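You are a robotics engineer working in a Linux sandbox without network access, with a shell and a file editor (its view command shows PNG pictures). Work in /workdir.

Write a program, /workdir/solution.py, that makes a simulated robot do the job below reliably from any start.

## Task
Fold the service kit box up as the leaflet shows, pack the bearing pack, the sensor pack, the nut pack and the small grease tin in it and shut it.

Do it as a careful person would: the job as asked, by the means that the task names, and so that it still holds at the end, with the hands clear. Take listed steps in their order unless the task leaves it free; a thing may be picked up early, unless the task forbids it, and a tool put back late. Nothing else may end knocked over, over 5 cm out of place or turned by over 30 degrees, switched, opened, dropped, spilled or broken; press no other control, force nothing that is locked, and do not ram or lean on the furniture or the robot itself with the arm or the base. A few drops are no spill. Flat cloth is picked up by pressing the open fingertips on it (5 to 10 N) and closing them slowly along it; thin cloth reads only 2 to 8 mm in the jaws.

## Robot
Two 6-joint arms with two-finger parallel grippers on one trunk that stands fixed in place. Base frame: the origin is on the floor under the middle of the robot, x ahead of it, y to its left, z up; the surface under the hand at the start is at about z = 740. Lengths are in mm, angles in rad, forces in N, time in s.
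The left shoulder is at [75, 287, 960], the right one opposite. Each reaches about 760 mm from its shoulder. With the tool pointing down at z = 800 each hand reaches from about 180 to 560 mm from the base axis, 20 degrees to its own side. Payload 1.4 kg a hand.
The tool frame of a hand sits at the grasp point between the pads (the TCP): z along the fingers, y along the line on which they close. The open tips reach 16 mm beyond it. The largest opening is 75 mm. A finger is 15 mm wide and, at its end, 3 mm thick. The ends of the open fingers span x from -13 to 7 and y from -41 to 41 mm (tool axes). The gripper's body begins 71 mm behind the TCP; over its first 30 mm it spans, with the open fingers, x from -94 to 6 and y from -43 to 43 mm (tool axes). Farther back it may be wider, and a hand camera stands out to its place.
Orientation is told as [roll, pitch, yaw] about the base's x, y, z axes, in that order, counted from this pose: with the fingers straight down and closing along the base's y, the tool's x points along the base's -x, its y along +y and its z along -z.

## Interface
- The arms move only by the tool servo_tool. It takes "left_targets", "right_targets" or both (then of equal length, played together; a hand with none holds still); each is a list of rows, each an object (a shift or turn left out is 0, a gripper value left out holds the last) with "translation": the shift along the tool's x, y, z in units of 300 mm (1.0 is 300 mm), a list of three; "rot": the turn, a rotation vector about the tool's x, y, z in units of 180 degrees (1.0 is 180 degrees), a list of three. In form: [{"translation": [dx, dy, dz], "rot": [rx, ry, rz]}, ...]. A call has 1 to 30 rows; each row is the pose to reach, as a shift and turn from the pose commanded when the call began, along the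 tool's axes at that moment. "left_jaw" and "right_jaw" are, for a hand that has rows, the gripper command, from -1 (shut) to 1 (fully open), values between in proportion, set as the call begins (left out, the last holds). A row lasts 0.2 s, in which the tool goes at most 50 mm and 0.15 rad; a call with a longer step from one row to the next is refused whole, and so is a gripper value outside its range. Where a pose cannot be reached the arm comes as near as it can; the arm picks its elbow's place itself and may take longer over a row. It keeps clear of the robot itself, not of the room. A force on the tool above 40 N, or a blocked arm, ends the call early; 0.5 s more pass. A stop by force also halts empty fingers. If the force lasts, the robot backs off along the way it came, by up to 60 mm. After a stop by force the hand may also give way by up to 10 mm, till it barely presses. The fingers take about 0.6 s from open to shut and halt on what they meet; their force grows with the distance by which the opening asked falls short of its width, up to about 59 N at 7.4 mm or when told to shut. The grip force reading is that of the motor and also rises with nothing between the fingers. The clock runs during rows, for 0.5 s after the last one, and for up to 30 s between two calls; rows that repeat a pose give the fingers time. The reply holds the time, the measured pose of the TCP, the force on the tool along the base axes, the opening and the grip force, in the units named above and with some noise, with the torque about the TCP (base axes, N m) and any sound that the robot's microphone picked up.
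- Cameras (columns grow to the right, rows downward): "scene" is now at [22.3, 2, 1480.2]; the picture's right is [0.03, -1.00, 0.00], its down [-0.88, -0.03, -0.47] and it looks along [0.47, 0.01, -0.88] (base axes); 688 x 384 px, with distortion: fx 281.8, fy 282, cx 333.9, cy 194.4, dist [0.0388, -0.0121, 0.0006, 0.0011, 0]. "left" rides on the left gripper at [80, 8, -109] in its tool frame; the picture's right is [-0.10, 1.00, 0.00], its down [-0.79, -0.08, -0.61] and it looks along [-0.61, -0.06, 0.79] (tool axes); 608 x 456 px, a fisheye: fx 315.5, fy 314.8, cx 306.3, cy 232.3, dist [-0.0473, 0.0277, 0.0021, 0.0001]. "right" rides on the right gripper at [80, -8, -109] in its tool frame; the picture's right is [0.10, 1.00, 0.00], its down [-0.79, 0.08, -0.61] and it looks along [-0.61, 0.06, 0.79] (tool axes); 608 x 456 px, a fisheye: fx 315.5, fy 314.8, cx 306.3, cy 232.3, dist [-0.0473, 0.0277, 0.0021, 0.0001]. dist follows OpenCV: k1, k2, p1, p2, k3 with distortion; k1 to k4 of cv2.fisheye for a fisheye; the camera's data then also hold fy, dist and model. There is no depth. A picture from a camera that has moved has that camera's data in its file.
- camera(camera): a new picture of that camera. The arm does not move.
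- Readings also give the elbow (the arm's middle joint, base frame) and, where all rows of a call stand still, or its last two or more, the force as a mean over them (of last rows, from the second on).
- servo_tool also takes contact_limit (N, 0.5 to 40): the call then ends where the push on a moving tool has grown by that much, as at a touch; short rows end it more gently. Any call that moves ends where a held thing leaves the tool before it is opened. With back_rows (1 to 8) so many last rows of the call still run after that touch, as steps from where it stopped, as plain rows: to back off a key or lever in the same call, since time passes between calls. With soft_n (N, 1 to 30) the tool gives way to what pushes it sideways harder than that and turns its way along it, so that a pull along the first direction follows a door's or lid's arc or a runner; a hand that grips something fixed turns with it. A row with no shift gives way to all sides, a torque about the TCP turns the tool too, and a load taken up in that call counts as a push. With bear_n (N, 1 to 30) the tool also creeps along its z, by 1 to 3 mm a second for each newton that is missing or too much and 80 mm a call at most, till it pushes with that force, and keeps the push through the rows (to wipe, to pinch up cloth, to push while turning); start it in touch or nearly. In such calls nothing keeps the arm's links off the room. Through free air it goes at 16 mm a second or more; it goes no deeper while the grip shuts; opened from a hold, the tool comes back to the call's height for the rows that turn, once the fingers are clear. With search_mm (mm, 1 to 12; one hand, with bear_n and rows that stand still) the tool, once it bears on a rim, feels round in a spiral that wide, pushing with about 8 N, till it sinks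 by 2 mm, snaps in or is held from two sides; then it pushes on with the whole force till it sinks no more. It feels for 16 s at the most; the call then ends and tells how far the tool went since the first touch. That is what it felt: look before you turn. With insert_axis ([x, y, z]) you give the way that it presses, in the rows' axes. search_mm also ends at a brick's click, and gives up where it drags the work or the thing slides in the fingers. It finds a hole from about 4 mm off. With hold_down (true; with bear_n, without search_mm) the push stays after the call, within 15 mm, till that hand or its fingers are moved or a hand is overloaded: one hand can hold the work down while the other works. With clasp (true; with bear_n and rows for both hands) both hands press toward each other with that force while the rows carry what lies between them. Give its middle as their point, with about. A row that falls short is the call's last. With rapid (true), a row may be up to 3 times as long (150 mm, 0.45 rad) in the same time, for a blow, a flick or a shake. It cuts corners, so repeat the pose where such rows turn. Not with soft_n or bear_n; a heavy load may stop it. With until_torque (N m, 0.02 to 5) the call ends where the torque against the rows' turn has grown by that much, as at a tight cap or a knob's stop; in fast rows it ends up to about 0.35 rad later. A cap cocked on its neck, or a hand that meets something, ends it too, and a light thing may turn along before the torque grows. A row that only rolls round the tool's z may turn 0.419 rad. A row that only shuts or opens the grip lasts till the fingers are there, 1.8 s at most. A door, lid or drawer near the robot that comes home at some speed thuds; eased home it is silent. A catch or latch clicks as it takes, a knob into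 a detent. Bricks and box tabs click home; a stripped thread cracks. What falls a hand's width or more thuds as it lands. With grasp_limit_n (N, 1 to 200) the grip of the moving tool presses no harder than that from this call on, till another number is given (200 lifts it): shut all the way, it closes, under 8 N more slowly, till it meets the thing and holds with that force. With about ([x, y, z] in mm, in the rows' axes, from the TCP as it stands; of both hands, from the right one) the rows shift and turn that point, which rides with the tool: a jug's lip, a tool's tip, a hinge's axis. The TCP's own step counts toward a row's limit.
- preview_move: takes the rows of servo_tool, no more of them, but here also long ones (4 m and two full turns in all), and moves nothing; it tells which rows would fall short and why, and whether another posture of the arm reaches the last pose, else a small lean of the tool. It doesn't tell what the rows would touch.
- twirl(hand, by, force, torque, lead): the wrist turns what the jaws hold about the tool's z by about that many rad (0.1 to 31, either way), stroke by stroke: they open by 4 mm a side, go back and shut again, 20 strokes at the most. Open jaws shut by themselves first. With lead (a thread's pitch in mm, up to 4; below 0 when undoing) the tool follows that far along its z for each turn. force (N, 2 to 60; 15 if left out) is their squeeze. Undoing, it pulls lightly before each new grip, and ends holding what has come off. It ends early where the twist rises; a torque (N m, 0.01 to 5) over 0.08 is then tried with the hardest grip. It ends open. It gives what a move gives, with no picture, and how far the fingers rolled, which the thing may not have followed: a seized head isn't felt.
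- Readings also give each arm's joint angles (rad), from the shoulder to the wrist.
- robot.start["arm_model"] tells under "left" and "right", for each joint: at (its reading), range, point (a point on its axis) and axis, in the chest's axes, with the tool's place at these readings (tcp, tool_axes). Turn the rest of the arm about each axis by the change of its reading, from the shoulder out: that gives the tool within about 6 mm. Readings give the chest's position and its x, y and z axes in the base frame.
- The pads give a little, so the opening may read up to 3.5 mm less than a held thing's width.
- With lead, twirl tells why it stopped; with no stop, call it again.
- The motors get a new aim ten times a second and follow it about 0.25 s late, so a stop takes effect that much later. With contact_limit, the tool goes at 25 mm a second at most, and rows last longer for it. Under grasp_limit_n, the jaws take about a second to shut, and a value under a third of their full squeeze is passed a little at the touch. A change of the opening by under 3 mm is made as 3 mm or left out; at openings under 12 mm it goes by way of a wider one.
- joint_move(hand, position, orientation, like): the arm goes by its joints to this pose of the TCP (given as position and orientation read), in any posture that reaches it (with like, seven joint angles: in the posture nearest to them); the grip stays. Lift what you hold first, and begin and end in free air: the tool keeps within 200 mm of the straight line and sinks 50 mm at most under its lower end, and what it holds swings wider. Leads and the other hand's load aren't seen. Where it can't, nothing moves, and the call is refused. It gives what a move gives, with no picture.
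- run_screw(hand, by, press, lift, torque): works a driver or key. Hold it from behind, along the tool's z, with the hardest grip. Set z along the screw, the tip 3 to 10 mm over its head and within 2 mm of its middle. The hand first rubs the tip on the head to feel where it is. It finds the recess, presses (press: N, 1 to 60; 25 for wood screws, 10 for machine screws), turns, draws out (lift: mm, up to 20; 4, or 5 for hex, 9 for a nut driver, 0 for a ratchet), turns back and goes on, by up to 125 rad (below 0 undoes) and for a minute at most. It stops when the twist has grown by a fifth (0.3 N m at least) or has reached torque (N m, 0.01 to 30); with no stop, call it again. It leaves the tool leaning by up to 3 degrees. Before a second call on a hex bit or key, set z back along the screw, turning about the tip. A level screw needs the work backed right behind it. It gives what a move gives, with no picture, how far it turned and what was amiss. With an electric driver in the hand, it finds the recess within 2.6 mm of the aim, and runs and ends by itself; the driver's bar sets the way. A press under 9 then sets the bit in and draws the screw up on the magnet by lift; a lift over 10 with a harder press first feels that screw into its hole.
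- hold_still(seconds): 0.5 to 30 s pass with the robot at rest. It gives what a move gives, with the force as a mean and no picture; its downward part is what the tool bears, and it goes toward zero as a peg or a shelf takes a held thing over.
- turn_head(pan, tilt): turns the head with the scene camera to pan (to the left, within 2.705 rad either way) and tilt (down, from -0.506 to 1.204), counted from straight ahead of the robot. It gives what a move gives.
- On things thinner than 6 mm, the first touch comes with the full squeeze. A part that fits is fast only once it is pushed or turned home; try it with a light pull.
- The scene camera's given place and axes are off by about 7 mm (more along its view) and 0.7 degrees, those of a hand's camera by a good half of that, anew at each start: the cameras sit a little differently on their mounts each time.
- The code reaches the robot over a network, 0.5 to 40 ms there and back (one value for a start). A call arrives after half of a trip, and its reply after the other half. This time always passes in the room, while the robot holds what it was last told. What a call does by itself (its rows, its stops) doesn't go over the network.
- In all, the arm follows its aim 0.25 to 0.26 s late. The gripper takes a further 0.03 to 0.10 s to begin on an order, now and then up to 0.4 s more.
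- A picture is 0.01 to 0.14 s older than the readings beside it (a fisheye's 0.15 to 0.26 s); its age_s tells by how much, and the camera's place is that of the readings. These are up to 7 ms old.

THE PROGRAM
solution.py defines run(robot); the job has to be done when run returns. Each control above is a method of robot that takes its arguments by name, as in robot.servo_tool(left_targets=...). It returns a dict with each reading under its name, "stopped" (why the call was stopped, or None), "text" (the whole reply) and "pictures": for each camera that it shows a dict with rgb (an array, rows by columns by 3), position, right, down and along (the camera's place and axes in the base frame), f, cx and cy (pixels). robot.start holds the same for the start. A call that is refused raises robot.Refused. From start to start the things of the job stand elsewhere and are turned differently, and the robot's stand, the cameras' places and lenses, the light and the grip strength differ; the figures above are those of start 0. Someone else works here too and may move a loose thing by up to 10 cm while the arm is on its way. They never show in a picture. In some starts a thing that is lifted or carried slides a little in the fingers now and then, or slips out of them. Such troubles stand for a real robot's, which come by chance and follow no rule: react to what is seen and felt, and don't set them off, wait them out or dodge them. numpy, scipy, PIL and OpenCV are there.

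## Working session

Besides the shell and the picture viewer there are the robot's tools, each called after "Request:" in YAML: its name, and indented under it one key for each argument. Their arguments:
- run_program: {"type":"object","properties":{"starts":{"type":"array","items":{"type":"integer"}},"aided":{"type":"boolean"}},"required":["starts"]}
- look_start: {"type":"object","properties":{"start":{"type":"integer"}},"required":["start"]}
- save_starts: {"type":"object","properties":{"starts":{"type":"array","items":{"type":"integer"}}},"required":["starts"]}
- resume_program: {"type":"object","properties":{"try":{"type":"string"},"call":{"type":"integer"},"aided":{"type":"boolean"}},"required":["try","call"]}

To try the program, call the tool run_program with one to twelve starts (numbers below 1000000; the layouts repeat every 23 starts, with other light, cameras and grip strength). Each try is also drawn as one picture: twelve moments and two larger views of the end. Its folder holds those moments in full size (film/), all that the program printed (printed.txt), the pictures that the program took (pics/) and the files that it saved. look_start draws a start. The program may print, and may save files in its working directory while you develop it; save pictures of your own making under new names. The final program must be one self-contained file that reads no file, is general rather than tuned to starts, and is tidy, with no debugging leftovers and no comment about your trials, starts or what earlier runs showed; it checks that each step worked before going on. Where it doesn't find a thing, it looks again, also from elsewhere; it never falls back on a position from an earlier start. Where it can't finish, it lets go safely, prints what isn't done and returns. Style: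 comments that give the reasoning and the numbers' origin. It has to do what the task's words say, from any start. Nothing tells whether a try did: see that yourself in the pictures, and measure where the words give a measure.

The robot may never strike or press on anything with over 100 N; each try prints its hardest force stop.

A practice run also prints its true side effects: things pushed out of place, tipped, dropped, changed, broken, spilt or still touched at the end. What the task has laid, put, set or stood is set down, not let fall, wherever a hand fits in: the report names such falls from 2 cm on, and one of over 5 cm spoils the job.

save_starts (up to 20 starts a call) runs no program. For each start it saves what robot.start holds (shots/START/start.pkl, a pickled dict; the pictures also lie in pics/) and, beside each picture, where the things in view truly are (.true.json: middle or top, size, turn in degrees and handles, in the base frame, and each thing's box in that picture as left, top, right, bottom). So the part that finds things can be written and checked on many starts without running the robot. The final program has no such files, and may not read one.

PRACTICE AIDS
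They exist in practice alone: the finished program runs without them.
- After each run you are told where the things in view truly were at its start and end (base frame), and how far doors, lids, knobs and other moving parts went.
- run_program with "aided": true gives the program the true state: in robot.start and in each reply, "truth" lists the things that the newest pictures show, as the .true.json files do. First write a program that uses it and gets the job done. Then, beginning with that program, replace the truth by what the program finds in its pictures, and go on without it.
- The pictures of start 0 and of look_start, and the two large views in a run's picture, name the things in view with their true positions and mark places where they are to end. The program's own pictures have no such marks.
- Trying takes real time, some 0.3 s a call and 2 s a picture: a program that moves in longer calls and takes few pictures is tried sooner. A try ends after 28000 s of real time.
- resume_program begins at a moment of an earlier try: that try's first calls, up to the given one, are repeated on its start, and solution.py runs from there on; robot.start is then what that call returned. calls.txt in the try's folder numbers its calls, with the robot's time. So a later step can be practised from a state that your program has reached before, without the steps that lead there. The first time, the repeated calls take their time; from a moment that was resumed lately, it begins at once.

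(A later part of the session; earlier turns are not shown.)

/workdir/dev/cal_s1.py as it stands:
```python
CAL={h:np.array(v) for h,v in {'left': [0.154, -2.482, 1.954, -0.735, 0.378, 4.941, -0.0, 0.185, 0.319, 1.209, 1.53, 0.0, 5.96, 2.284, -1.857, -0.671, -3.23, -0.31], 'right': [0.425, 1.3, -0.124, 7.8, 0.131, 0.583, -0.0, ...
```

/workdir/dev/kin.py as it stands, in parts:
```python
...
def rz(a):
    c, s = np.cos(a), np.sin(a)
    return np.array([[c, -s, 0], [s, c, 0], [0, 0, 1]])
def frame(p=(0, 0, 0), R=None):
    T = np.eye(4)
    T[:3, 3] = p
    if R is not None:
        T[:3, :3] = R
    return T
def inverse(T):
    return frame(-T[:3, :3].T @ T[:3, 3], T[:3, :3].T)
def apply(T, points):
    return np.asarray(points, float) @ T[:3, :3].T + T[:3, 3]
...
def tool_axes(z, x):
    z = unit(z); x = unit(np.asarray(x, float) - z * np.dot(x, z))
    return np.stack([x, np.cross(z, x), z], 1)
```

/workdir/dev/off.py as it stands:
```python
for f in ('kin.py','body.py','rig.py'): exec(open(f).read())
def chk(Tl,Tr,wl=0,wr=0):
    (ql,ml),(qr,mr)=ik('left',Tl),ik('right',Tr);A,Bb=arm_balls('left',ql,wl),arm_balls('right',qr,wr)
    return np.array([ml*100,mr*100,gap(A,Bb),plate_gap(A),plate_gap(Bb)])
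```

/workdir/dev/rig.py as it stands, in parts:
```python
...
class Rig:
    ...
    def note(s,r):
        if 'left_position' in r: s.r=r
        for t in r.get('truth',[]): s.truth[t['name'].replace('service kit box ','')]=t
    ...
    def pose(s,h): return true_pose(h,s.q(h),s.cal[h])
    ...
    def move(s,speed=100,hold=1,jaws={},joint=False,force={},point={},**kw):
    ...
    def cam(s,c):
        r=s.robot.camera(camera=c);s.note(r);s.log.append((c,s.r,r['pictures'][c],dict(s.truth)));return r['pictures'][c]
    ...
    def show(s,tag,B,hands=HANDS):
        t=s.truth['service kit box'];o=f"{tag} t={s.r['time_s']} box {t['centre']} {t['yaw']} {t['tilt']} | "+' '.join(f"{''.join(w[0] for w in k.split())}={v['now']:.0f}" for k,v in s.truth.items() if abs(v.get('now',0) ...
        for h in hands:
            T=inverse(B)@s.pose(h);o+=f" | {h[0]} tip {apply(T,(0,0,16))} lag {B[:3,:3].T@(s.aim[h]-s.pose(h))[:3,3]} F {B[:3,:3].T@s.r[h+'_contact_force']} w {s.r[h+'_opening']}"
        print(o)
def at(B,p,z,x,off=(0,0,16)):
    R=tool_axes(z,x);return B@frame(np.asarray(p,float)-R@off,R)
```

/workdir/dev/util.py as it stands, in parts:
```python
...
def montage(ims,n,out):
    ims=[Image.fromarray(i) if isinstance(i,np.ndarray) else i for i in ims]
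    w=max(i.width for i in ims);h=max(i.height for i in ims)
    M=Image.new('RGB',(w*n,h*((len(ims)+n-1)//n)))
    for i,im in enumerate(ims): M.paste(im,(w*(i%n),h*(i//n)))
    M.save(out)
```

View /workdir/start0/pics/000_scene.png

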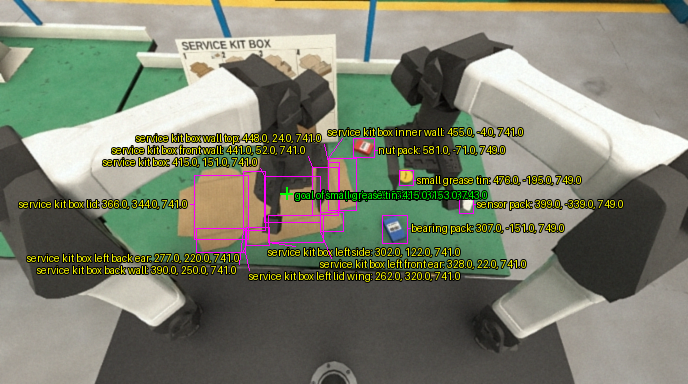

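```bash
cd /workdir; ls; ls runs; ls runs/013_start1 runs/012_start1; ls *.png dev/*.png /tmp/*.png 2>/dev/null; cat truth_pose.json; cat dev/exp_cal.py; cat dev/fit0.py dev/fit1.py dev/fit2.py dev/fit3.py dev/tips.py
```

```text
dev
geo_fit.py
pics
runs
shots
solution.py
start0
summ.py
truth_pose.json
002_start1
004_start0
005_start0
006_start1
007_start1
008_start1
009_start1
010_start1
011_start1
012_start1
013_start1
runs/012_start1:
calls.txt
film
film.png
k.pkl
pics
printed.txt
solution.py

runs/013_start1:
calls.txt
film
film.png
k.pkl
pics
printed.txt
solution.py
[[415.41776472099974, 150.88648519699555, 0.25219064139549596], [389.0989631938183, 69.1849919966303, -0.046922180622870284], [471.71653742199027, 181.73819664115493, -0.5514261842829238], [485.59006061520483, 263.36467264907805, -0.4226401397058947], [428.28738428074007, 187.8781570102688, 0.22173450385029128], [427.2215043491872, 171.2834949418239, -0.1775078344714363], [351.987507287327, 118.56198150272151, -0.40257795313894223], [470.50913407502173, 299.27586031048344, 2.627781040800441], [389.64804107596285, 287.341592227521, 0.25454981965611845], [444.6070584662968, 126.42827339885545, 0.16595481422198186], [504.28984287215553, 282.28472881775315, 0.03541406738542449], [328.9436468675602, 132.8371065669866, 0.08636355661365755], [425.9419265044577, 206.45152542727473, 0.17753102302084242], [493.77439891602404, 168.51683093699447, 0.10697003432905389], [474.3154365590158, 154.0007979098253, 0.33188217627279976], [554.7038174607645, 145.69961859764422, 0.6492485412676282], [425.14496416164883, 211.20416974102716, -0.2359445412419122], [365.66355943029316, 372.32123785911494, 0.5840750600122196], [402.1041375376911, 145.37675296589185, -0.6218371982809252], [446.7306718977781, 258.7403959231315, 0.04696427598061212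], [484.90927518811145, 267.9613474465787, 0.5550806901526114], [474.8661698166013, 178.45625196666717, 0.41924345436537425], [494.14596609171963, 103.89745944579211, 0.5754423878109295]]import pickle
def run(robot):
    s=robot.start
    def rd(r,h): return frame(r[h+'_position'],Rot.from_euler('xyz',r[h+'_orientation']).as_matrix()@DOWN)
    cmd={h:rd(s,h) for h in HANDS}
    box=[t for t in s['truth'] if t['name']=='service kit box'][0]
    log=[]
    def mv(h,T,**k):
        q0=ik(h,cmd[h])[0];q1=ik(h,T)[0]
        n=int(max(np.linalg.norm(T[:3,3]-cmd[h][:3,3])/30,np.abs(q1-q0).sum()/0.13))+1
        P=[fk(h,q0+(q1-q0)*(i+1)/n) for i in range(n)]
        if min(p[2,3] for p in P)<785: return None
        P+=[T]
        while P:
            I=inverse(cmd[h]);rows=[dict(translation=list((I@p)[:3,3]/300),rot=list(rotvec((I@p)[:3,:3])/np.pi)) for p in P[:30]]
            r=robot.servo_tool(**{h+'_targets':rows},**k)
            cmd[h]=P[:30][-1];P=P[30:]
            if r['stopped'] or [k for k in r if 'reach' in k]: print(r['text']); cmd[h]=rd(r,h); return None
        return r
    park={'left':frame([250,480,950],DOWN),'right':frame([250,-450,950],DOWN)}
    rng=np.random.default_rng(1)
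    for h in HANDS: mv(h,park[h])
    robot.turn_head(pan=0.2,tilt=1.05)
    r=robot.camera(camera='scene');log.append(('scene',None,r))
    for h in HANDS:
        n=0
        while n<16:
            p=np.array(box['centre'])+[rng.uniform(-100,60),rng.uniform(-150,150),rng.uniform(60,170)]
            z=rotation(np.r_[rng.normal(size=2)*0.45,0])@[0,0,-1];a=rng.uniform(0,6.3)
            T=frame(p,tool_axes(z,[np.cos(a),np.sin(a),0]))
            if ik(h,T)[1]<0.12 or z[2]>-0.6 or z[0]<-0.3: continue
            c=apply(T,[80,0,-109]);d=T[:3,:3]@[-0.4,0,0.9];hit=c+d*(740-c[2])/d[2]
            if d[2]>-0.5 or np.linalg.norm(hit[:2]-box['centre'][:2])>110: continue
            r=mv(h,T,**{h+'_jaw':1.0 if n%2 else -1.0})
            if r is None: continue
            r=dict(r);r["pictures"]=robot.camera(camera=h)["pictures"];log.append((h,T,r));n+=1
            print(h,T[:3,3].round(),(rd(r,h)[:3,3]-T[:3,3]).round(1),(np.delete(r[h+'_joint angles'],2)-ik(h,T)[0]).round(3) ) if h+'_position' in r else print(r.keys())
        mv(h,park[h])
    pickle.dump(log,open('log.pkl','wb'))
from util import *
from kin import *
from scipy.optimize import least_squares,minimize
from scipy.ndimage import map_coordinates
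HALF=[(0,-183),(35,-183),(35,-185),(70,-185),(70,-183),(88,-183),(88,-134),(90,-131),(134,-131),(142,-112),(142.5,-73),(142.5,73),(142,112),(134,130),(94,130),(87,131),(87,133),(101,139),(115,155),(126,180),(126,250),(87,265),(87,270.4),(82,270.4),(72,314),(0,314)]
def outline(H,step=4):
    P=np.array(list(H)+[(-x,y) for x,y in H[::-1][1:-1]],float);pts=[];N=[]
    for a,b in zip(P,np.roll(P,-1,0)):
        L=np.linalg.norm(b-a)
        if L<8: continue
        n=int(L/step);t=(b-a)/L
        for s in np.linspace(3,L-3,n): pts.append(a+t*s);N.append([t[1],-t[0]])
    return np.array(pts),np.array(N)
def cardness(rgb):
    f=cv2.GaussianBlur(rgb.astype(np.float32),(0,0),0.7)
    c=np.clip((f[...,0]-f[...,1]*0.9)/(f[...,0]+f[...,1]+1)*8,-1,1)
    dark=cv2.dilate((f.max(2)<85).astype(np.uint8),np.ones((5,5)))>0
    return c,dark
def samp(im,uv,o=1): return map_coordinates(im,[uv[...,1],uv[...,0]],order=o,cval=0)
def delta(x,c): return frame(c+x[:3])@frame(R=rotation(x[3:]/200))@frame(-c)
def fit(p,T,B,piv,H=HALF):
    c,dark=cardness(p['rgb']);c=c*~dark
    P,N=outline(H)
    W=lambda Q,z:apply(B,np.c_[Q,z+0*Q[:,0]])
    x=np.zeros(6)
    for sg in(12,5,2):
        cb=cv2.GaussianBlur(c,(0,0),sg);I=W(P-N*sg*1.2,2);O=W(P+N*sg*1.2,2)
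        f=lambda x:-(samp(cb,proj(p,delta(x,piv)@T,I))-samp(cb,proj(p,delta(x,piv)@T,O))).mean()+2e-4*(x[:3]**2).sum()+2e-5*(x[3:]**2).sum()
        x=minimize(f,x,method='Powell',options=dict(xtol=0.05,ftol=1e-4)).x
    f3=cv2.GaussianBlur(p['rgb'].astype(np.float32),(0,0),0.6);g=f3[...,0]-f3[...,1]
    for it in range(4):
        C=delta(x,piv)@T;cam=apply(inverse(B),C[:3,3])
        z=np.where(((cam[:2]-P)*N).sum(1)>0,0,3.)
        X=W(P,z);uv=proj(p,C,X);t=proj(p,C,W(P+N[:,::-1]*[1,-1]*.1,z))-uv;n=t[:,::-1]*[1,-1];n/=np.linalg.norm(n,axis=1)[:,None]
        n*=np.sign(((proj(p,C,W(P+N*.1,z))-uv)*n).sum(1))[:,None]
        s=np.arange(-6,6.01,0.25);U=uv[:,None]+s[None,:,None]*n[:,None]
        G=-np.gradient(samp(g,U,3),axis=1)*4;k=G.argmax(1)
        ok=(G.max(1)>12)&(samp(dark*1.,U).max(1)==0)&(U.min((1,2))>2)&(U[...,0].max(1)<605)&(U[...,1].max(1)<453)&(k>0)&(k<48)
        tg=uv+s[k][:,None]*n
        r=least_squares(lambda x:((proj(p,delta(x,piv)@T,X[ok])-tg[ok])*n[ok]).sum(1),x,loss='cauchy',f_scale=0.7);x=r.x
    return delta(x,piv)@T,x,np.median(np.abs(r.fun)),ok,tg,z
if __name__=='__main__':
    tp=json.load(open('../truth_pose.json'));B=boxT(*tp[1])
    log=pickle.load(open('../runs/006_start1/log.pkl','rb'));out=[];tv=[]
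    for h,Tc,r in log[1:]:
        p=r['pictures'][h];T=pose(p);piv=np.array(r[h+'_position'])
        C,x,e,ok,tg,z=fit(p,T,B,piv)
        print(h,x[:3].round(1),np.degrees(x[3:]/200).round(1),round(e,2),ok.sum())
        out.append((h,r,C,e,ok.sum()))
        im=topview(p,C,B,s=3).astype(float);im[im.max(2)<80]=np.nan;tv.append(im.astype(np.float16)) if e<0.8 and len(tv)<14 else 0
    pickle.dump(out,open('cal1.pkl','wb'))
    m=np.nan_to_num(np.nanmedian(np.array(tv).astype(np.float32),0)).astype(np.uint8).copy()
    Q=np.array(list(HALF)+[(-x,y) for x,y in HALF[::-1]],float)
    cv2.polylines(m,[np.int32(np.c_[350-Q[:,1],170-Q[:,0]]*3)],True,(255,0,255),1)
    Image.fromarray(m).save('../pics/m1.png')
from fit0 import *
import fit0
tp=json.load(open('../truth_pose.json'));B=boxT(*tp[1])
out=pickle.load(open('cal1.pkl','rb'))
H=[(0,-183),(35,-183),(35,-185),(70,-185),(70,-183),(88,-183),(88,-134),(93,-131.5),(132,-131.5),(141,-112),(141,-73.2),(142.9,-73.2),(142.9,73.2),(141,73.2),(141,112),(132,130.5),(94,130.5),(87,131),(87,133),(101,139),(114,153),(123,168),(129,182),(129,249),(87,265),(87,270.4),(80,270.4),(70,313.7),(0,313.7)]
H=np.array(H,float)
for it in range(3):
    P,N=outline(H);res=[[] for _ in P];new=[]
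    for h,r,C,e,n in out:
        p=r['pictures'][h];T=pose(p);piv=np.array(r[h+'_position'])
        C,x,e,ok,tg,z=fit(p,T,B,piv,H);new.append((h,r,C,e,ok.sum()))
        W=lambda Q:apply(B,np.c_[Q,z]);uv=proj(p,C,W(P));J=np.stack([proj(p,C,W(P+d))-uv for d in([1,0],[0,1])],2)
        d=np.linalg.solve(J,(tg-uv)[...,None])[...,0]
        for i in np.where(ok)[0]: res[i].append(d[i]@N[i])
    print(np.median([o[3] for o in new]))
    m=np.array([np.median(v) if len(v)>2 else np.nan for v in res]);Q=P+N*m[:,None];Q[:,0]=abs(Q[:,0]);Pa=P.copy();Pa[:,0]=abs(Pa[:,0])
    for i in range(len(H)-1):
        a,b=H[i],H[i+1];L=np.linalg.norm(b-a)
        if L<8: continue
        t=(b-a)/L;nn=np.array([t[1],-t[0]]);s=(Pa-a)@t;sel=(abs((Pa-a)@nn)<1e-3)&(s>0)&(s<L)&~np.isnan(m)
        if sel.sum()<3: continue
        c=np.polyfit(s[sel],m[sel],1);print(a,b,'off',np.polyval(c,[0,L]).round(1),sel.sum())
    break
pickle.dump(new,open('cal1.pkl','wb'))
tv=[]
for h,r,C,e,n in new:
    im=topview(r['pictures'][h],C,B,s=4,xr=(-150,150),yr=(-195,325),z=3).astype(np.float32);im[im.max(2)<60]=np.nan
    if n>195: tv.append(np.concatenate([im[:600],im[::-1][:600]]).astype(np.float16))
tv=np.array(tv).reshape(-1,600,2080,3)
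m=np.concatenate([np.nan_to_num(np.nanmedian(tv[:,i:i+100].astype(np.float32),0)) for i in range(0,600,100)]).astype(np.uint8).copy()
cv2.polylines(m,[np.int32(np.c_[325-H[:,1],150-H[:,0]]*4)],False,(255,0,255),1)
Image.fromarray(m).save('../pics/m1.png')
from fit0 import *
out=pickle.load(open('cal1.pkl','rb'))
for hand in HANDS:
    D=[(np.delete(r[h+'_joint angles'],2),frame(r[h+'_position'],Rot.from_euler('xyz',r[h+'_orientation']).as_matrix()@DOWN),pose(r['pictures'][h]),C,n) for h,r,C,e,n in out if h==hand]
    def grav(q):
        L=links(hand,q);ms=[(1,[0,0,130],1.2),(2,[120,0,50],1.0),(3,[40,0,0],.5),(5,[70,0,0],.9)];t=np.zeros(6)
        for j in range(1,6):
            ax=L[j][:3,[2,1,1,1,2,0][j]]*[1,1,1,1,-SIGN[hand],SIGN[hand]][j]
            for k,c,m in ms:
                if k>=j: t[j]+=ax@np.cross(apply(L[k],c)-L[j][:3,3],[0,0,-m*9.81e-3])
        return t
    for mode in ('off+cam','+grav','+base'):
        def res(x):
            R=[]
            for q,W,T,C,n in D:
                qq=q+x[:6]/100+(grav(q)*x[12:18]/100 if mode!='off+cam' else 0)
                F=fk(hand,qq)@inverse(fk(hand,q))@W
                if mode=='+base': F=delta(x[18:24],np.array([60,-300*SIGN[hand],960]))@F
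                Cm=F@inverse(W)@T@frame(x[6:9],rotation(x[9:12]/200))
                tip=inverse(T)@W
                R.append(np.r_[(Cm@tip-C@tip)[:3,3],rotvec(Cm[:3,:3]@C[:3,:3].T)*200])
            return np.r_[np.ravel(R),x*np.r_[[.2]*6,[.3]*3,[.7]*3,[.3]*6,[.3]*6]]
        r=least_squares(res,np.zeros(24));R=r.fun[:-24].reshape(-1,6)
        print(hand,mode,'rms',R.std(0).round(2),'\n   off deg',np.degrees(r.x[:6]/100),'cam',r.x[6:12],'g',r.x[12:18],r.x[18:])
        if mode=='+grav': print(R.round(1))
exec(open('kin.py').read());exec(open('rig.py').read())
from scipy.optimize import least_squares
out=pickle.load(open('cal1.pkl','rb'));cal={}
for hand,m in(('left',[4.79,-1.39,0,-.22,-.44,-.9]),('right',[5.25,1.2,-1.9,.1,.65,-1.09])):
    D=[(ik(h,pose_of(r,h))[0],C) for h,r,C,e,n in out if h==hand]
    def res(x):
        R=[]
        for q,C in D:
            F=true_pose(hand,q,x);G=C@inverse(MOUNT[hand]@small(m+x[18:24]));R.append(np.r_[(F-G)[:3,3],rotvec(F[:3,:3]@G[:3,:3].T)*200])
        return np.r_[np.ravel(R),x*np.r_[[.2]*6,[.5]*6,[.1]*6,[2]*6]]
    r=least_squares(res,np.zeros(24));print(r.fun[:-24].reshape(-1,6).std(0),r.x);cal[hand]=r.x[:18].round(3).tolist()
open('cal_s1.py','w').write('CAL={h:np.array(v) for h,v in %r.items()}\n'%cal)
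from util import *
from kin import *
from scipy.optimize import least_squares
from scipy.ndimage import map_coordinates
def samp(im,uv,o=1): return map_coordinates(im,[uv[...,1],uv[...,0]],order=o,mode='nearest')
ZK=np.array([16,0,-15,-30,-45.])
def model(par,g=37.5):
    t=par[:5];xs=par[5:9];P=[];Tn=[]
    for sg in(-1,1):
        poly=[(6,g+t[i],ZK[i]) for i in range(4,-1,-1)]+[(6,g,16)]+[(xs[i],g,ZK[i]) for i in range(4)]
        poly=np.array(poly)*[1,sg,1]
        for k,(a,b) in enumerate(zip(poly[:-1],poly[1:])):
            for s in (np.linspace(.1,.9,5) if k!=4 else [.4,.45,.5,.55,.6]): P.append(a+s*(b-a));Tn.append(unit(b-a)*sg)
    return np.array(P),np.array(Tn)
def mount(x): return frame(x[:3],rotation(x[3:]/200))
par=np.array([2.3,5.5,9,15,22,-6,-16,-27,-38.])
D=[]
for s in range(26):
  d=pickle.load(open(f'../shots/{s}/start.pkl','rb'))
  for h in HANDS:
    p=d['pictures'][h];W=frame(d[h+'_position'],Rot.from_euler('xyz',d[h+'_orientation']).as_matrix()@DOWN)
    D.append(dict(p=p,M=inverse(W)@pose(p),g=cv2.GaussianBlur(p['rgb'].max(2).astype(np.float32),(0,0),.7),x=np.zeros(6),h=h))
def geo(d,par):
    P,Tn=model(par);C=d['M']@mount(d['x']);uv=proj(d['p'],C,P);t=proj(d['p'],C,P+Tn*.1)-uv;t/=np.linalg.norm(t,axis=1)[:,None]
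    return uv,np.c_[-t[:,1],t[:,0]]
for d in D:
    uv,n=geo(d,par);g=np.log(d['g']+10);best=-1e9
    sh=np.stack(np.meshgrid(np.arange(-24,25,2),np.arange(-24,25,2)),-1).reshape(-1,1,2)
    for k in(.95,1,1.05):
        u=(uv-uv.mean(0))*k+uv.mean(0);sc=(samp(g,u+sh+3*n)-samp(g,u+sh-3*n)).mean(1)
        if sc.max()>best: best=sc.max();tg=u+sh[sc.argmax()]
    d['x']=least_squares(lambda x:np.r_[(proj(d['p'],d['M']@mount(x),model(par)[0])-tg).ravel()/5,x/[3,3,3,1,1,1]],np.zeros(6)).x
for it in range(8):
    A=[];b=[]
    for d in D:
        uv,n=geo(d,par);s=np.arange(-5,5.01,.1);G=np.gradient(samp(d['g'],uv[:,None]+s[None,:,None]*n[:,None],3),axis=1);tg=uv+s[G.argmax(1)][:,None]*n
        f=lambda x,par:np.r_[((proj(d['p'],d['M']@mount(x),model(par)[0])-tg)*n).sum(1),x/[3,3,3,1,1,1]*1.0]
        r=least_squares(f,d['x'],args=(par,),loss='soft_l1',f_scale=.7);d['x']=r.x;r0=f(r.x,par);w=1/np.sqrt(1+(r0/.7)**2);d['e']=np.median(abs(r0))
        Jx=np.stack([(f(r.x+e*1e-3,par)-r0)/1e-3 for e in np.eye(6)],1)*w[:,None];Jp=np.stack([(f(r.x,par+e*1e-3)-r0)/1e-3 for e in np.eye(9)],1)*w[:,None]
        A.append(Jp-Jx@np.linalg.lstsq(Jx,Jp,rcond=None)[0]);b.append(r0*w)
    par-=np.linalg.lstsq(np.vstack(A),np.concatenate(b),rcond=None)[0]
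    print(par,np.median([d['e'] for d in D]),max(d['e'] for d in D))
for h in HANDS:
    X=np.array([d['x'] for d in D if d['h']==h]);print(h,X.mean(0),X.std(0));np.set_printoptions(precision=4);print(np.mean([d['M'] for d in D if d['h']==h],0))
print(D[2]['x'],D[3]['x'])
```

```bash
cd /workdir; ls pics; cat runs/012_start1/printed.txt | tail -30; cat runs/011_start1/printed.txt | tail -20; cat shots/9/pics/*scene.true.json | head -c 3500
```

```text
m0.png
m1.png
press t=8.6 box [389.0, 69.0, 741.0] -3.0 0 |  | l tip [-3.1 31.8  6.2] lag [ 3.  -1.8 -1.3] F [-0.9  0.6  7. ] w 0.0
drag t=10.5 box [389.0, 69.0, 741.0] -3.0 0 |  | l tip [ 0.2 33.   5.5] lag [32.9 -2.9 -0.9] F [-7.2  1.9 11.5] w 0.0
up t=11.8 box [389.0, 69.0, 742.0] -3.0 0 |  | l tip [35.9 28.2 33.2] lag [-1.   1.6 -3.2] F [ 0.4  0.3 -0.2] w 0.0
GAP arms,plate [ 77.2 -29.3]
STOP None ["right hand out of reach, approached as far as the arm can: row 20 (row 20: the arm would meet the robot's body; short by 18.0 mm and 0.052 rad)"]
Traceback (most recent call last):
  File "solution.py", line 184, in run
    try: run2(g,robot)
         ~~~~^^^^^^^^^
  File "solution.py", line 197, in run2
    g.move(left=at(B,(50,60,40),zl,xl),right=P(-152,40),joint=True,speed=150)
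    ~~~~~~^^^^^^^^^^^^^^^^^^^^^^^^^^^^^^^^^^^^^^^^^^^^^^^^^^^^^^^^^^^^^^^^^^^
  File "solution.py", line 167, in move
    if odd: raise RuntimeError('short')
            ^^^^^^^^^^^^^^^^^^^^^^^^^^^
RuntimeError: short
right hand would fall short: row 22, 23, 24, 25, 26, 27, 28, 29, 30 (row 22: the arm would meet the robot's body; short by 4.0 mm and 0.052 rad; no clear posture reaches the last pose from here)
right hand would fall short: row 30 (row 30: the arm would meet the robot's body; short by 9.0 mm and 0.052 rad; no clear posture reaches the last pose from here)
right hand would fall short: row 22, 23, 24, 25, 26, 27, 28, 29, 30 (row 22: the arm would meet the other arm; short by 6.0 mm and 0.017 rad; no clear posture reaches the last pose from here; it does with the tool turned by [0.419, 0.244, -0.192] rad about the base axes)
{"time_s": 0.0, "things": [{"name": "service kit box", "centre": [445.0, 126.0, 741.0], "size": [183.0, 153.0, 3.0], "yaw": 10.0, "tilt": 0, "foot_top_z": [740.0, 743.0], "box": [274, 156, 334, 219]}, {"name": "bearing pack", "centre": [375.0, -242.0, 749.0], "size": [40.0, 66.0, 18.0], "yaw": 27.0, "tilt": 0, "foot_top_z": [740.0, 758.0], "box": [429, 206, 462, 231]}, {"name": "service kit box inside", "top": [444.0, 128.0, 743.0], "size": [156.0, 116.0], "yaw": 10.0}, {"name": "sensor pack", "centre": [473.0, -209.0, 749.0], "size": [36.0, 70.0, 18.0], "yaw": -4.0, "tilt": 0, "foot_top_z": [740.0, 758.0], "box": [415, 175, 438, 192]}, {"name": "nut pack", "centre": [573.0, -173.0, 749.0], "size": [40.0, 56.0, 18.0], "yaw": 33.0, "tilt": 0, "foot_top_z": [740.0, 758.0], "box": [402, 142, 427, 163]}, {"name": "small grease tin", "centre": [635.0, -318.0, 749.0], "size": [43.0, 43.0, 18.0], "yaw": -124.0, "tilt": 0, "foot_top_z": [740.0, 758.0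]}, {"name": "service kit box left side", "centre": [329.0, 107.0, 741.0], "moves": "turns", "axis": [-0.17, 0.99, 0.0], "pivot": [354.0, 111.0, 741.0], "now": 0.0, "shut_open": [90.0, 0.0], "box": [275, 215, 336, 238]}, {"name": "service kit box left back ear", "centre": [312.0, 207.0, 741.0], "handles": [[319.0, 231.0, 741.0]], "moves": "turns", "axis": [0.99, 0.17, 0.0], "pivot": [316.0, 179.0, 741.0], "now": 0.0, "shut_open": [90.0, 0.0], "box": [252, 220, 275, 239]}, {"name": "service kit box left front ear", "centre": [346.0, 6.0, 741.0], "handles": [[360.0, -15.0, 741.0]], "moves": "turns", "axis": [-0.99, -0.17, 0.0], "pivot": [341.0, 35.0, 741.0], "now": -0.0, "shut_open": [90.0, 0.0], "box": [333, 214, 358, 232]}, {"name": "service kit box back wall", "centre": [428.0, 227.0, 741.0], "moves": "turns", "axis": [0.99, 0.17, 0.0], "pivot": [432.0, 202.0, 741.0], "now": -0.0, "shut_open": [90.0, 0.0], "box": [253, 173, 274, 221]}, {"name": "service kit box front wall", "centre": [462.0, 26.0, 741.0], "moves": "turns", "axis": [-0.99, -0.17, 0.0], "pivot": [457.0, 51.0, 741.0], "now": -0.0, "shut_open": [90.0, 0.0], "box": [329, 154, 355, 215]}, {"name": "service kit box wall top", "centre": [466.0, -3.0, 741.0], "moves": "turns", "axis": [-0.99, -0.17, 0.0], "pivot": [466.0, 1.0, 741.0], "now": -0.0, "shut_open": [90.0, 0.0], "box": [347, 155, 356, 212]}, {"name": "service kit box left lid wing", "centre": [306.0, 308.0, 741.0], "handles": [[289.0, 318.0, 741.0]], "moves": "turns", "axis": [-0.17, 0.99, 0.0], "pivot": [326.0, 309.0, 741.0], "now": 0.0, "shut_open": [90.0, 0.0], "box": [199, 219, 251, 240]}, {"name": "service kit box inner wall", "centre": [471.0, -31.0, 741.0], "handles": [[474.0, -48.0, 741.0]], "moves": "turns", "axis": [-0.99, -0.17, 0.0], "pivot":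 [467.0, -6.0, 741.0], "now": -0.0, "shut_open": [90.0, 0.0], "box": [349, 154, 376, 212]}, {"name": "service kit box lid", "centre": [412.0, 323.0, 741.0], "moves": "turns", "axis": [0.99, 0.17, 0.0], "pivot": [424.0, 252.0, 741.0], "now": 0.0, "shut_open": [90.0, 0.0], "box": [195, 162, 256, 224]}, {"name": "service kit box right side", "centre": [560.0, 146.0, 741.0], "moves": "turns", "axis": [0.17, -0.99, 0.0], "pivot": [535.0, 142.0, 741.0], "now": 0.0, "shut_open": [90.0, 0.0]}]}
```

```bash
cd /workdir; ls runs/002_start1/pics runs/004_start0/pics runs/005_start0/pics | head -60; ls runs/002_start1 runs/004_start0 runs/005_start0; ls /tmp/*.png
```

```text
runs/002_start1/pics:
000_left.json
000_left.png
000_right.json
000_right.png
000_scene.json
000_scene.png

runs/004_start0/pics:
000_left.json
000_left.png
000_right.json
000_right.png
000_scene.json
000_scene.png
004_scene.json
004_scene.png
006_left.json
006_left.png
008_left.json
008_left.png
010_left.json
010_left.png
013_left.json
013_left.png
015_left.json
015_left.png
017_left.json
017_left.png

runs/005_start0/pics:
000_left.json
000_left.png
000_right.json
000_right.png
000_scene.json
000_scene.png
004_left.json
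004_left.png
008_left.json
008_left.png
011_left.json
011_left.png
015_left.json
015_left.png
018_left.json
018_left.png
021_left.json
021_left.png
025_left.json
025_left.png
028_left.json
028_left.png
032_left.json
032_left.png
035_left.json
035_left.png
039_left.json
039_left.png
042_left.json
runs/002_start1:
pics

runs/004_start0:
calls.txt
film
film.png
pics
printed.txt
solution.py

runs/005_start0:
calls.txt
film
film.png
pics
printed.txt
solution.pyls: cannot access '/tmp/*.png': No such file or directory
```

```bash
cd /workdir/dev; python -c "
from util import *
import glob
fs=sorted(glob.glob('../runs/004_start0/pics/0[01]?_left.png'))[1:]
montage([Image.open(f).rotate(180).resize((456,342)) for f in fs],3,'../pics/a.png')"
```

```text
(no output)
```

View /workdir/pics/a.png

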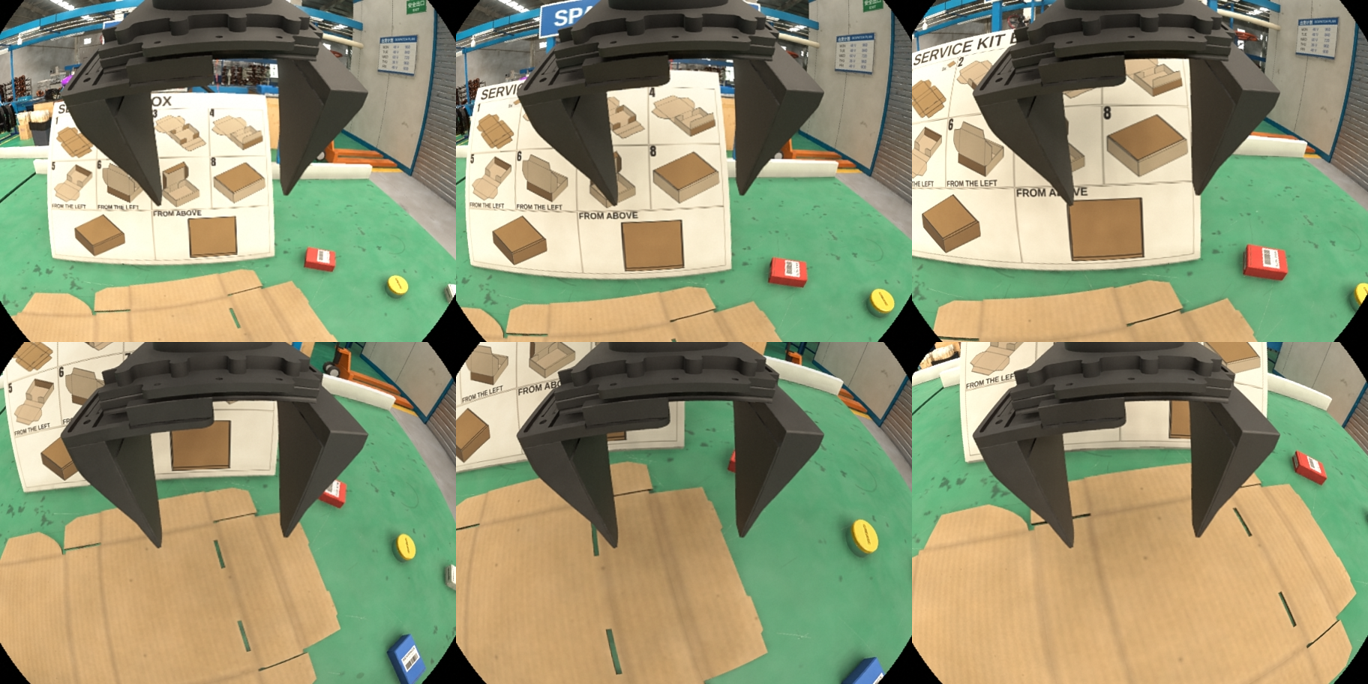

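```bash
cd /workdir/dev; cat > t.py <<'E'
exec(open('off.py').read())
B=frame((389,69,740),rz(np.radians(-2.7)))
for zl in((-.12,-.1,-1),(-.1,-.3,-1)):
  for xl in((0,1,0),(0,-1,0)):
    for zr,xr in(((0,.6,-1),(0,-1,0)),((0.3,.6,-1),(-1,-1,0))):
      off=(0,37.5*-xl[1],16)
      R=tool_axes(zl,xl);off=(0,37.5*np.sign(R[0,1]),16)
      print(zl,xl,zr,off,chk(at(B,(150,40,1),zl,xl,off),at(B,(0,-55,3),zr,xr),75,0),chk(at(B,(70,40,30),zl,xl,off),at(B,(0,-55,3),zr,xr),75,0))
E
python t.py
```

```text
(-0.12, -0.1, -1) (0, 1, 0) (0, 0.6, -1) (0, np.float64(37.5), 16) [  8.8 113.9  11.1 159.6 169.3] [ 56.5 113.9 -13.7 198.5 169.3]
(-0.12, -0.1, -1) (0, 1, 0) (0.3, 0.6, -1) (0, np.float64(37.5), 16) [  8.8 108.9  21.5 159.6 117.1] [ 56.5 108.9 -15.1 198.5 117.1]
(-0.12, -0.1, -1) (0, -1, 0) (0, 0.6, -1) (0, np.float64(-37.5), 16) [ 25.3 113.9  50.9 189.2 169.3] [ 20.7 113.9  -6.3 201.6 169.3]
(-0.12, -0.1, -1) (0, -1, 0) (0.3, 0.6, -1) (0, np.float64(-37.5), 16) [ 25.3 108.9  51.  189.2 117.1] [ 20.7 108.9  11.9 201.6 117.1]
(-0.1, -0.3, -1) (0, 1, 0) (0, 0.6, -1) (0, np.float64(37.5), 16) [ 30.5 113.9  13.2 183.1 169.3] [ 72.1 113.9   4.8 198.5 169.3]
(-0.1, -0.3, -1) (0, 1, 0) (0.3, 0.6, -1) (0, np.float64(37.5), 16) [ 30.5 108.9  34.2 183.1 117.1] [ 72.1 108.9   2.3 198.5 117.1]
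(-0.1, -0.3, -1) (0, -1, 0) (0, 0.6, -1) (0, np.float64(-37.5), 16) [ 31.  113.9  56.6 196.3 169.3] [ 27.4 113.9  16.4 200.1 169.3]
(-0.1, -0.3, -1) (0, -1, 0) (0.3, 0.6, -1) (0, np.float64(-37.5), 16) [ 31.  108.9  71.  196.3 117.1] [ 27.4 108.9  33.8 200.1 117.1]
```

```bash
cd /workdir/dev; cat > exp.py <<'E'
def run(robot):
    g=Rig(robot,CAL)
    try: run2(g,robot)
    finally: pickle.dump(g.klog,open('k.pkl','wb'))
def run2(g,robot):
    B=frame((389,69,740),rz(np.radians(-2.7)));V=lambda *v:B[:3,:3]@v
    zr=(0.3,.6,-1);xr=(-1,-1,0)
    ang=lambda:g.truth['right side']['now']
    zl=(-.12,-.1,-1);xl=(0,-1,0);off=(0,-37.5,16)
    P=lambda x,z:at(B,(x,45,z),zl,xl,off)
    g.move(right=at(B,(0,-55,40),zr,xr),left=P(152,50),joint=True,speed=150,jaws=dict(right=0));g.move(left=P(150,12))
    g.move(right=at(B,(0,-55,6),zr,xr),speed=50)
    g.move(right=at(B,(0,-55,4),zr,xr),speed=50,force=dict(right=V(0,0,-14)));g.show('hold',B,['right'])
    def sh(t):
        T=inverse(B)@g.pose('left');print(t,'side',ang(),'box',g.truth['service kit box']['centre'],apply(T,off),'F',B[:3,:3].T@g.r['left_contact_force'],g.r['left_torque'])
    mv=lambda T,F=(0,0,0),sp=30:g.move(left=T,speed=sp,force=dict(left=V(*F)),point=dict(left=off))
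    mv(P(150,1),(0,0,-1));g.cam('left');sh('down')
    for push in (3,5,8):
        mv(P(143,1),(-1,0,-1));mv(P(143,1),(-push,0,-1));sh(f'push{push}')
        for z in (2,5,8,12,16):
            mv(P(143-z*z/100,z),(-push,0,0),15);sh(f'z{z}')
        if ang()>12: break
        mv(P(150,20));mv(P(150,1),(0,0,-1));sh('retry')
    g.cam('left')
    mv(P(150,14));sh('off')
    mv(P(150,3));sh('off')
    for a in (30,60,90,120):
        arc=[P(91.5+35*np.cos(t)+2*np.sin(t),1.5+35*np.sin(t)) for t in np.radians(np.arange(0,min(a,90)+1,15))]
        if a>90: arc+=[P(70,30)]
        mv(arc,sp=40);sh(f'arc{a}')
        mv(arc[::-1]+[P(140,3)],sp=40);sh('rel')
    g.cam('left')
    for i in range(3): g.note(robot.hold_still(seconds=10));g.show('wait',B,[])
E
cat kin.py body.py rig.py cal_s1.py exp.py > ../solution.py
```

```text
(no output)
```

Request:
run_program:
  starts: [1]
  aided: true

```text
start 1: the program ran to its end; ended at 117 s after 48 calls; force stops 0; side effects: kit box is still touched; picture: runs/014_start1/film.png
truly, at the start (base frame, mm): service kit box middle [389.0, 69.0, 741.0], turned -3.0 degrees; bearing pack middle [422.0, -259.0, 749.0], turned 171.0 degrees; service kit box inside top [389.0, 71.0, 743.0], turned -3.0 degrees; sensor pack middle [522.0, -142.0, 749.0], turned 13.0 degrees; nut pack middle [259.0, -225.0, 749.0], turned 166.0 degrees; small grease tin middle [281.0, -153.0, 749.0], turned -7.0 degrees; service kit box left side middle [272.0, 75.0, 741.0], turned to 0.0 degrees (shut 90.0, open 0.0); service kit box left front ear middle [267.0, -28.0, 741.0], turned to -0.0 degrees (shut 90.0, open 0.0); service kit box left back ear middle [277.0, 176.0, 741.0], turned to 0.0 degrees (shut 90.0,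 open 0.0); service kit box front wall middle [384.0, -33.0, 741.0], turned to -0.0 degrees (shut 90.0, open 0.0); service kit box wall top middle [383.0, -62.0, 741.0], turned to -0.0 degrees (shut 90.0, open 0.0); service kit box back wall middle [394.0, 171.0, 741.0], turned to -0.0 degrees (shut 90.0, open 0.0); service kit box inner wall middle [382.0, -90.0, 741.0], turned to -0.0 degrees (shut 90.0, open 0.0); service kit box left lid wing middle [292.0, 276.0, 741.0], turned to 0.0 degrees (shut 90.0, open 0.0); service kit box right side middle [506.0, 64.0, 741.0], turned to 0.0 degrees (shut 90.0, open 0.0); service kit box right front ear middle [501.0, -39.0, 741.0], turned to -0.0 degrees (shut 90.0, open 0.0)
truly, at the end (base frame, mm): service kit box middle [387.0, 70.0, 741.0], turned -2.0 degrees; bearing pack middle [422.0, -259.0, 749.0], turned 171.0 degrees; service kit box inside top [387.0, 72.0, 743.0], turned -2.0 degrees; sensor pack middle [522.0, -142.0, 749.0], turned 13.0 degrees; nut pack middle [259.0, -225.0, 749.0], turned 166.0 degrees; small grease tin middle [281.0, -153.0, 749.0], turned -7.0 degrees; service kit box front wall middle [384.0, -32.0, 742.0], turned to 0.0 degrees (shut 90.0, open 0.0); service kit box right side middle [504.0, 67.0, 741.0], turned to 0.0 degrees (shut 90.0, open 0.0); service kit box right back ear middle [507.0, 168.0, 742.0], turned to 0.2 degrees (shut 90.0, open 0.0); service kit box wall top middle [384.0, -61.0, 742.0], turned to -0.0 degrees (shut 90.0, open 0.0); service kit box inner wall middle [383.0, -90.0, 742.0], turned to -0.0 degrees (shut 90.0, open 0.0); service kit box left front ear middle [267.0, -29.0, 742.0], turned to 0.0 degrees (shut 90.0, open 0.0); service kit box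 back wall middle [390.0, 172.0, 741.0], turned to -0.0 degrees (shut 90.0, open 0.0); service kit box right front ear middle [501.0, -36.0, 742.0], turned to 0.1 degrees (shut 90.0, open 0.0); service kit box left side middle [270.0, 73.0, 742.0], turned to 0.0 degrees (shut 90.0, open 0.0); service kit box right lid wing middle [499.0, 269.0, 742.0], turned to 0.0 degrees (shut 90.0, open 0.0)
truly, parts that move: service kit box left side turns from 90 (shut) to 0 (open) degrees: 0 at the start, 0 to 0 on the way, 0 at the end; service kit box left front ear turns from 90 (shut) to 0 (open) degrees: -0 at the start, -0 to -0 on the way, 0 at the end; service kit box left back ear turns from 90 (shut) to 0 (open) degrees: 0 at the start, 0 to 0 on the way, 0 at the end; service kit box front wall turns from 90 (shut) to 0 (open) degrees: -0 at the start, -0 to -0 on the way, 0 at the end; service kit box wall top turns from 90 (shut) to 0 (open) degrees: -0 at the start, -0 to -0 on the way, -0 at the end; service kit box back wall turns from 90 (shut) to 0 (open) degrees: -0 at the start, -0.1 to -0 on the way, -0 at the end; service kit box inner wall turns from 90 (shut) to 0 (open) degrees: -0 at the start, -0 to -0 on the way, -0 at the end; service kit box left lid wing turns from 90 (shut) to 0 (open) degrees: 0 at the start, 0 to 0 on the way, 0 at the end
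[0.1 0.6 3.4] [0.03, -0.11, 0.02]
push5 side 0.3 box [389.0, 69.0, 741.0] [140.   42.9   1.1] F [4.8 0.1 1.5] [-0.03, -0.14, 0.0]
z2 side 1.3 box [389.0, 69.0, 741.0] [139.9  42.9   1.9] F [ 5.3  0.5 -0.7] [-0.02, -0.14, 0.04]
z5 side 2.8 box [389.0, 69.0, 741.0] [139.7  43.2   3.6] F [ 4.4  1.1 -0.1] [-0.06, -0.12, 0.04]
z8 side 3.2 box [389.0, 69.0, 741.0] [139.7  43.3   4.1] F [ 5.2  0.3 -1.7] [-0.05, -0.15, 0.03]
z12 side 7.4 box [389.0, 69.0, 742.0] [138.9  43.4   7.5] F [ 6.   1.5 -1.6] [-0.07, -0.06, 0.01]
z16 side 9.5 box [388.0, 70.0, 742.0] [137.6  44.7   9.9] F [ 5.7 -0.5 -1.4] [-0.05, -0.08, 0.06]
retry side -0.0 box [388.0, 70.0, 742.0] [146.8  47.    0.6] F [-3.1  1.5  4.2] [0.07, -0.16, 0.05]
push8 side 0.0 box [388.0, 70.0, 741.0] [137.1  43.8   0.4] F [5.8 0.9 0.9] [0.01, -0.26, 0.04]
z2 side 0.2 box [388.0, 70.0, 741.0] [136.9  43.9   0.9] F [ 6.5  1.5 -0.8] [-0.03, -0.2, 0.03]
z5 side 2.2 box [388.0, 70.0, 741.0] [136.8  43.8   3.1] F [ 8.6  0.6 -0.9] [-0.03, -0.22, 0.04]
z8 side -0.0 box [387.0, 70.0, 741.0] [83.1 48.5  4.5] F [2.  0.7 2.4] [0.09, -0.13, 0.04]
z12 side -0.0 box [387.0, 70.0, 741.0] [80.1 48.9  5.1] F [ 1.3 -0.2 -0.1] [-0.02, -0.04, 0.0]
z16 side 0.0 box [387.0, 70.0, 741.0] [73.9 48.3  5.8] F [0.3 0.5 0.3] [0.02, -0.03, 0.01]
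retry side 0.0 box [387.0, 70.0, 741.0] [146.2  45.7   0.7] F [-1.5  0.6  3. ] [0.03, -0.15, 0.04]
off side 0.0 box [387.0, 70.0, 741.0] [149.6  44.6  13.9] F [-0.7  0.5 -0.9] [-0.03, -0.07, 0.02]
off side 0.0 box [387.0, 70.0, 741.0] [147.8  44.8   1. ] F [-1.2  0.7  3.5] [0.04, -0.11, 0.05]
arc30 side 0.0 box [387.0, 70.0, 741.0] [119.1  44.3  17.1] F [ 0.4  0.2 -0.7] [-0.02, -0.05, 0.0]
rel side -0.0 box [387.0, 70.0, 741.0] [134.6  44.    5.2] F [-1.6  0.4  0.1] [0.0, 0.02, -0.05]
arc60 side -0.0 box [387.0, 70.0, 741.0] [110.7  43.5  30.9] F [ 0.4 -0.6 -0.8] [0.03, 0.03, 0.01]
rel side -0.0 box [387.0, 70.0, 741.0] [135.5  43.2   4.4] F [-1.8  0.6  0.4] [-0.01, 0.04, 0.02]
arc90 side -0.0 box [387.0, 70.0, 741.0] [92.3 44.1 37.9] F [ 3.7 -0.9 -0.7] [0.0, -0.02, 0.0]
rel side -0.0 box [387.0, 70.0, 741.0] [134.1  44.    4.4] F [-2.1 -0.3  0. ] [-0.03, 0.02, 0.02]
arc120 side -0.0 box [387.0, 70.0, 741.0] [69.9 43.7 30.3] F [ 1.5  0.1 -1. ] [-0.01, 0.01, 0.0]
rel side -0.0 box [387.0, 70.0, 741.0] [134.4  47.    3.8] F [-4.   1.4  1.1] [-0.04, 0.03, 0.0]
wait t=96.1 box [387.0, 70.0, 741.0] -2.0 0 | 
wait t=106.6 box [387.0, 70.0, 741.0] -2.0 0 | 
wait t=117.1 box [387.0, 70.0, 741.0] -2.0 0 |
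```

```bash
cd /workdir; head -16 runs/014_start1/printed.txt; ls runs/014_start1/pics runs/014_start1/film; sed -n 1,30p runs/014_start1/calls.txt | cut -c1-150
```

```text
hold t=9.8 box [389.0, 69.0, 741.0] -3.0 0 |  | r tip [ -6.9 -58.3   1.3] lag [6.6 3.2 2.5] F [ 0.3  0.1 14.3] w 0.0
down side 0.0 box [389.0, 69.0, 741.0] [148.1  44.5   0.8] F [0.6 0.5 5.6] [0.11, -0.18, 0.06]
push3 side 0.0 box [389.0, 69.0, 741.0] [140.7  43.8   0.9] F [1.6 0.2 0.9] [0.03, -0.15, -0.02]
z2 side 1.5 box [389.0, 69.0, 741.0] [140.7  43.6   2.6] F [ 2.3  0.4 -0.1] [-0.05, -0.1, -0.02]
z5 side 2.4 box [389.0, 69.0, 741.0] [140.8  43.7   3.9] F [3.4 1.1 0.2] [-0.03, -0.09, -0.01]
z8 side 3.4 box [389.0, 69.0, 741.0] [140.3  43.8   4.6] F [ 3.5  1.2 -0.5] [-0.06, -0.06, 0.0]
z12 side 5.8 box [389.0, 69.0, 742.0] [140.3  44.    6.6] F [ 4.2  0.4 -1.1] [-0.05, -0.08, -0.04]
z16 side 0.3 box [389.0, 69.0, 741.0] [114.2  46.1   9.8] F [ 0.8 -0.3 -1.2] [0.02, 0.0, 0.04]
retry side 0.3 box [389.0, 69.0, 741.0] [146.5  45.6   0.8] F [0.1 0.6 3.4] [0.03, -0.11, 0.02]
push5 side 0.3 box [389.0, 69.0, 741.0] [140.   42.9   1.1] F [4.8 0.1 1.5] [-0.03, -0.14, 0.0]
z2 side 1.3 box [389.0, 69.0, 741.0] [139.9  42.9   1.9] F [ 5.3  0.5 -0.7] [-0.02, -0.14, 0.04]
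z5 side 2.8 box [389.0, 69.0, 741.0] [139.7  43.2   3.6] F [ 4.4  1.1 -0.1] [-0.06, -0.12, 0.04]
z8 side 3.2 box [389.0, 69.0, 741.0] [139.7  43.3   4.1] F [ 5.2  0.3 -1.7] [-0.05, -0.15, 0.03]
z12 side 7.4 box [389.0, 69.0, 742.0] [138.9  43.4   7.5] F [ 6.   1.5 -1.6] [-0.07, -0.06, 0.01]
z16 side 9.5 box [388.0, 70.0, 742.0] [137.6  44.7   9.9] F [ 5.7 -0.5 -1.4] [-0.05, -0.08, 0.06]
retry side -0.0 box [388.0, 70.0, 742.0] [146.8  47.    0.6] F [-3.1  1.5  4.2] [0.07, -0.16, 0.05]
runs/014_start1/film:
00_0s.png
01_13s.png
02_20s.png
03_31s.png
04_36s.png
05_50s.png
06_55s.png
07_69s.png
08_77s.png
09_96s.png
10_107s.png
11_117s.png

runs/014_start1/pics:
000_left.json
000_left.png
000_right.json
000_right.png
000_scene.json
000_scene.png
007_left.json
007_left.png
043_left.json
043_left.png
058_left.json
058_left.png
1 5.0 s servo_tool
2 6.7 s servo_tool
3 8.2 s servo_tool
4 9.8 s servo_tool
5 11.5 s servo_tool
6 11.5 s camera
7 13.2 s servo_tool
8 14.8 s servo_tool
9 16.3 s servo_tool
10 18.0 s servo_tool
11 19.7 s servo_tool
12 21.4 s servo_tool
13 23.2 s servo_tool
14 24.9 s servo_tool
15 26.4 s servo_tool
16 28.1 s servo_tool
17 29.7 s servo_tool
18 31.2 s servo_tool
19 32.9 s servo_tool
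20 34.6 s servo_tool
21 36.4 s servo_tool
22 38.1 s servo_tool
23 39.8 s servo_tool
24 41.3 s servo_tool
25 43.0 s servo_tool
26 44.6 s servo_tool
27 46.1 s servo_tool
28 47.8 s servo_tool
29 49.5 s servo_tool
30 51.3 s servo_tool
```

```bash
cd /workdir/dev; cat > exp.py <<'E'
def run(robot):
    g=Rig(robot,CAL)
    try: run2(g,robot)
    finally: pickle.dump(g.klog,open('k.pkl','wb'))
def run2(g,robot):
    B=frame((389,69,740),rz(np.radians(-2.7)));V=lambda *v:B[:3,:3]@v
    zr=(0.3,.6,-1);xr=(-1,-1,0)
    ang=lambda:g.truth['right side']['now']
    zl=(-.07,0,-1);xl=(0,-1,0);off=(0,-37.5,16)
    P=lambda x,z:at(B,(x,45,z),zl,xl,off)
    g.move(right=at(B,(0,-55,40),zr,xr),left=P(152,50),joint=True,speed=150,jaws=dict(right=0));g.move(left=P(150,12))
    g.move(right=at(B,(0,-55,6),zr,xr),speed=50)
    g.move(right=at(B,(0,-55,4),zr,xr),speed=50,force=dict(right=V(0,0,-16)));g.show('hold',B,['right'])
    def sh(t):
        T=inverse(B)@g.pose('left');print(t,'side',ang(),'box',g.truth['service kit box']['centre'],apply(T,off),'F',B[:3,:3].T@g.r['left_contact_force'],g.r['left_torque'])
    mv=lambda T,F=(0,0,0),sp=30,**k:g.move(left=T,speed=sp,force=dict(left=np.array(F,float)@B[:3,:3].T),point=dict(left=off),**k)
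    for push in (5,4,6,5):
        mv(P(150,1),(0,0,-1));sh('down')
        mv(P(143,1),(-1,0,-2));mv(P(142,1),(-push,0,-2));sh(f'push{push}')
        A=np.radians(np.arange(0,26,5))
        mv([P(90+51.4*np.cos(a),1+51.4*np.sin(a)) for a in A[1:]],[(-push*np.cos(a)-1.2*np.sin(a),0,-push*np.sin(a)+1.2*np.cos(a)) for a in A],25);sh('lift')
        if ang()>12: break
        mv(P(150,30))
    g.cam('left')
    mv(P(90+51.4*np.cos(A[-1]),1+51.4*np.sin(A[-1])),(-1,0,0));sh('ease')
    mv(P(150,24));sh('off')
    if ang()<3:
        mv(P(150,1),(0,0,-1));mv(P(143,1),(-1,0,-2));mv(P(142,1),(-push,0,-2));sh(f'push{push}')
        A=np.radians(np.arange(0,51,5))
        mv([P(90+51.4*np.cos(a),1+51.4*np.sin(a)) for a in A[1:]],[(-push*np.cos(a)-1.2*np.sin(a),0,-push*np.sin(a)+1.2*np.cos(a)) for a in A],25);sh('lift')
        mv(P(150,50));sh('off')
    mv(P(150,2));sh('off')
    for a in (30,60,90,120):
        arc=[P(91.5+38*np.cos(t)+2*np.sin(t),1.5+38*np.sin(t)) for t in np.radians(np.arange(0,min(a,90)+1,15))]
        if a>90: arc+=[P(70,34)]
        mv(arc,sp=40);sh(f'arc{a}')
        mv(arc[::-1]+[P(140,3)],sp=40);sh('rel')
    g.cam('left')
    for i in range(3): g.note(robot.hold_still(seconds=10));g.cam('left');g.show('wait',B,[])
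E
cat kin.py body.py rig.py cal_s1.py exp.py > ../solution.py
```

```text
(no output)
```

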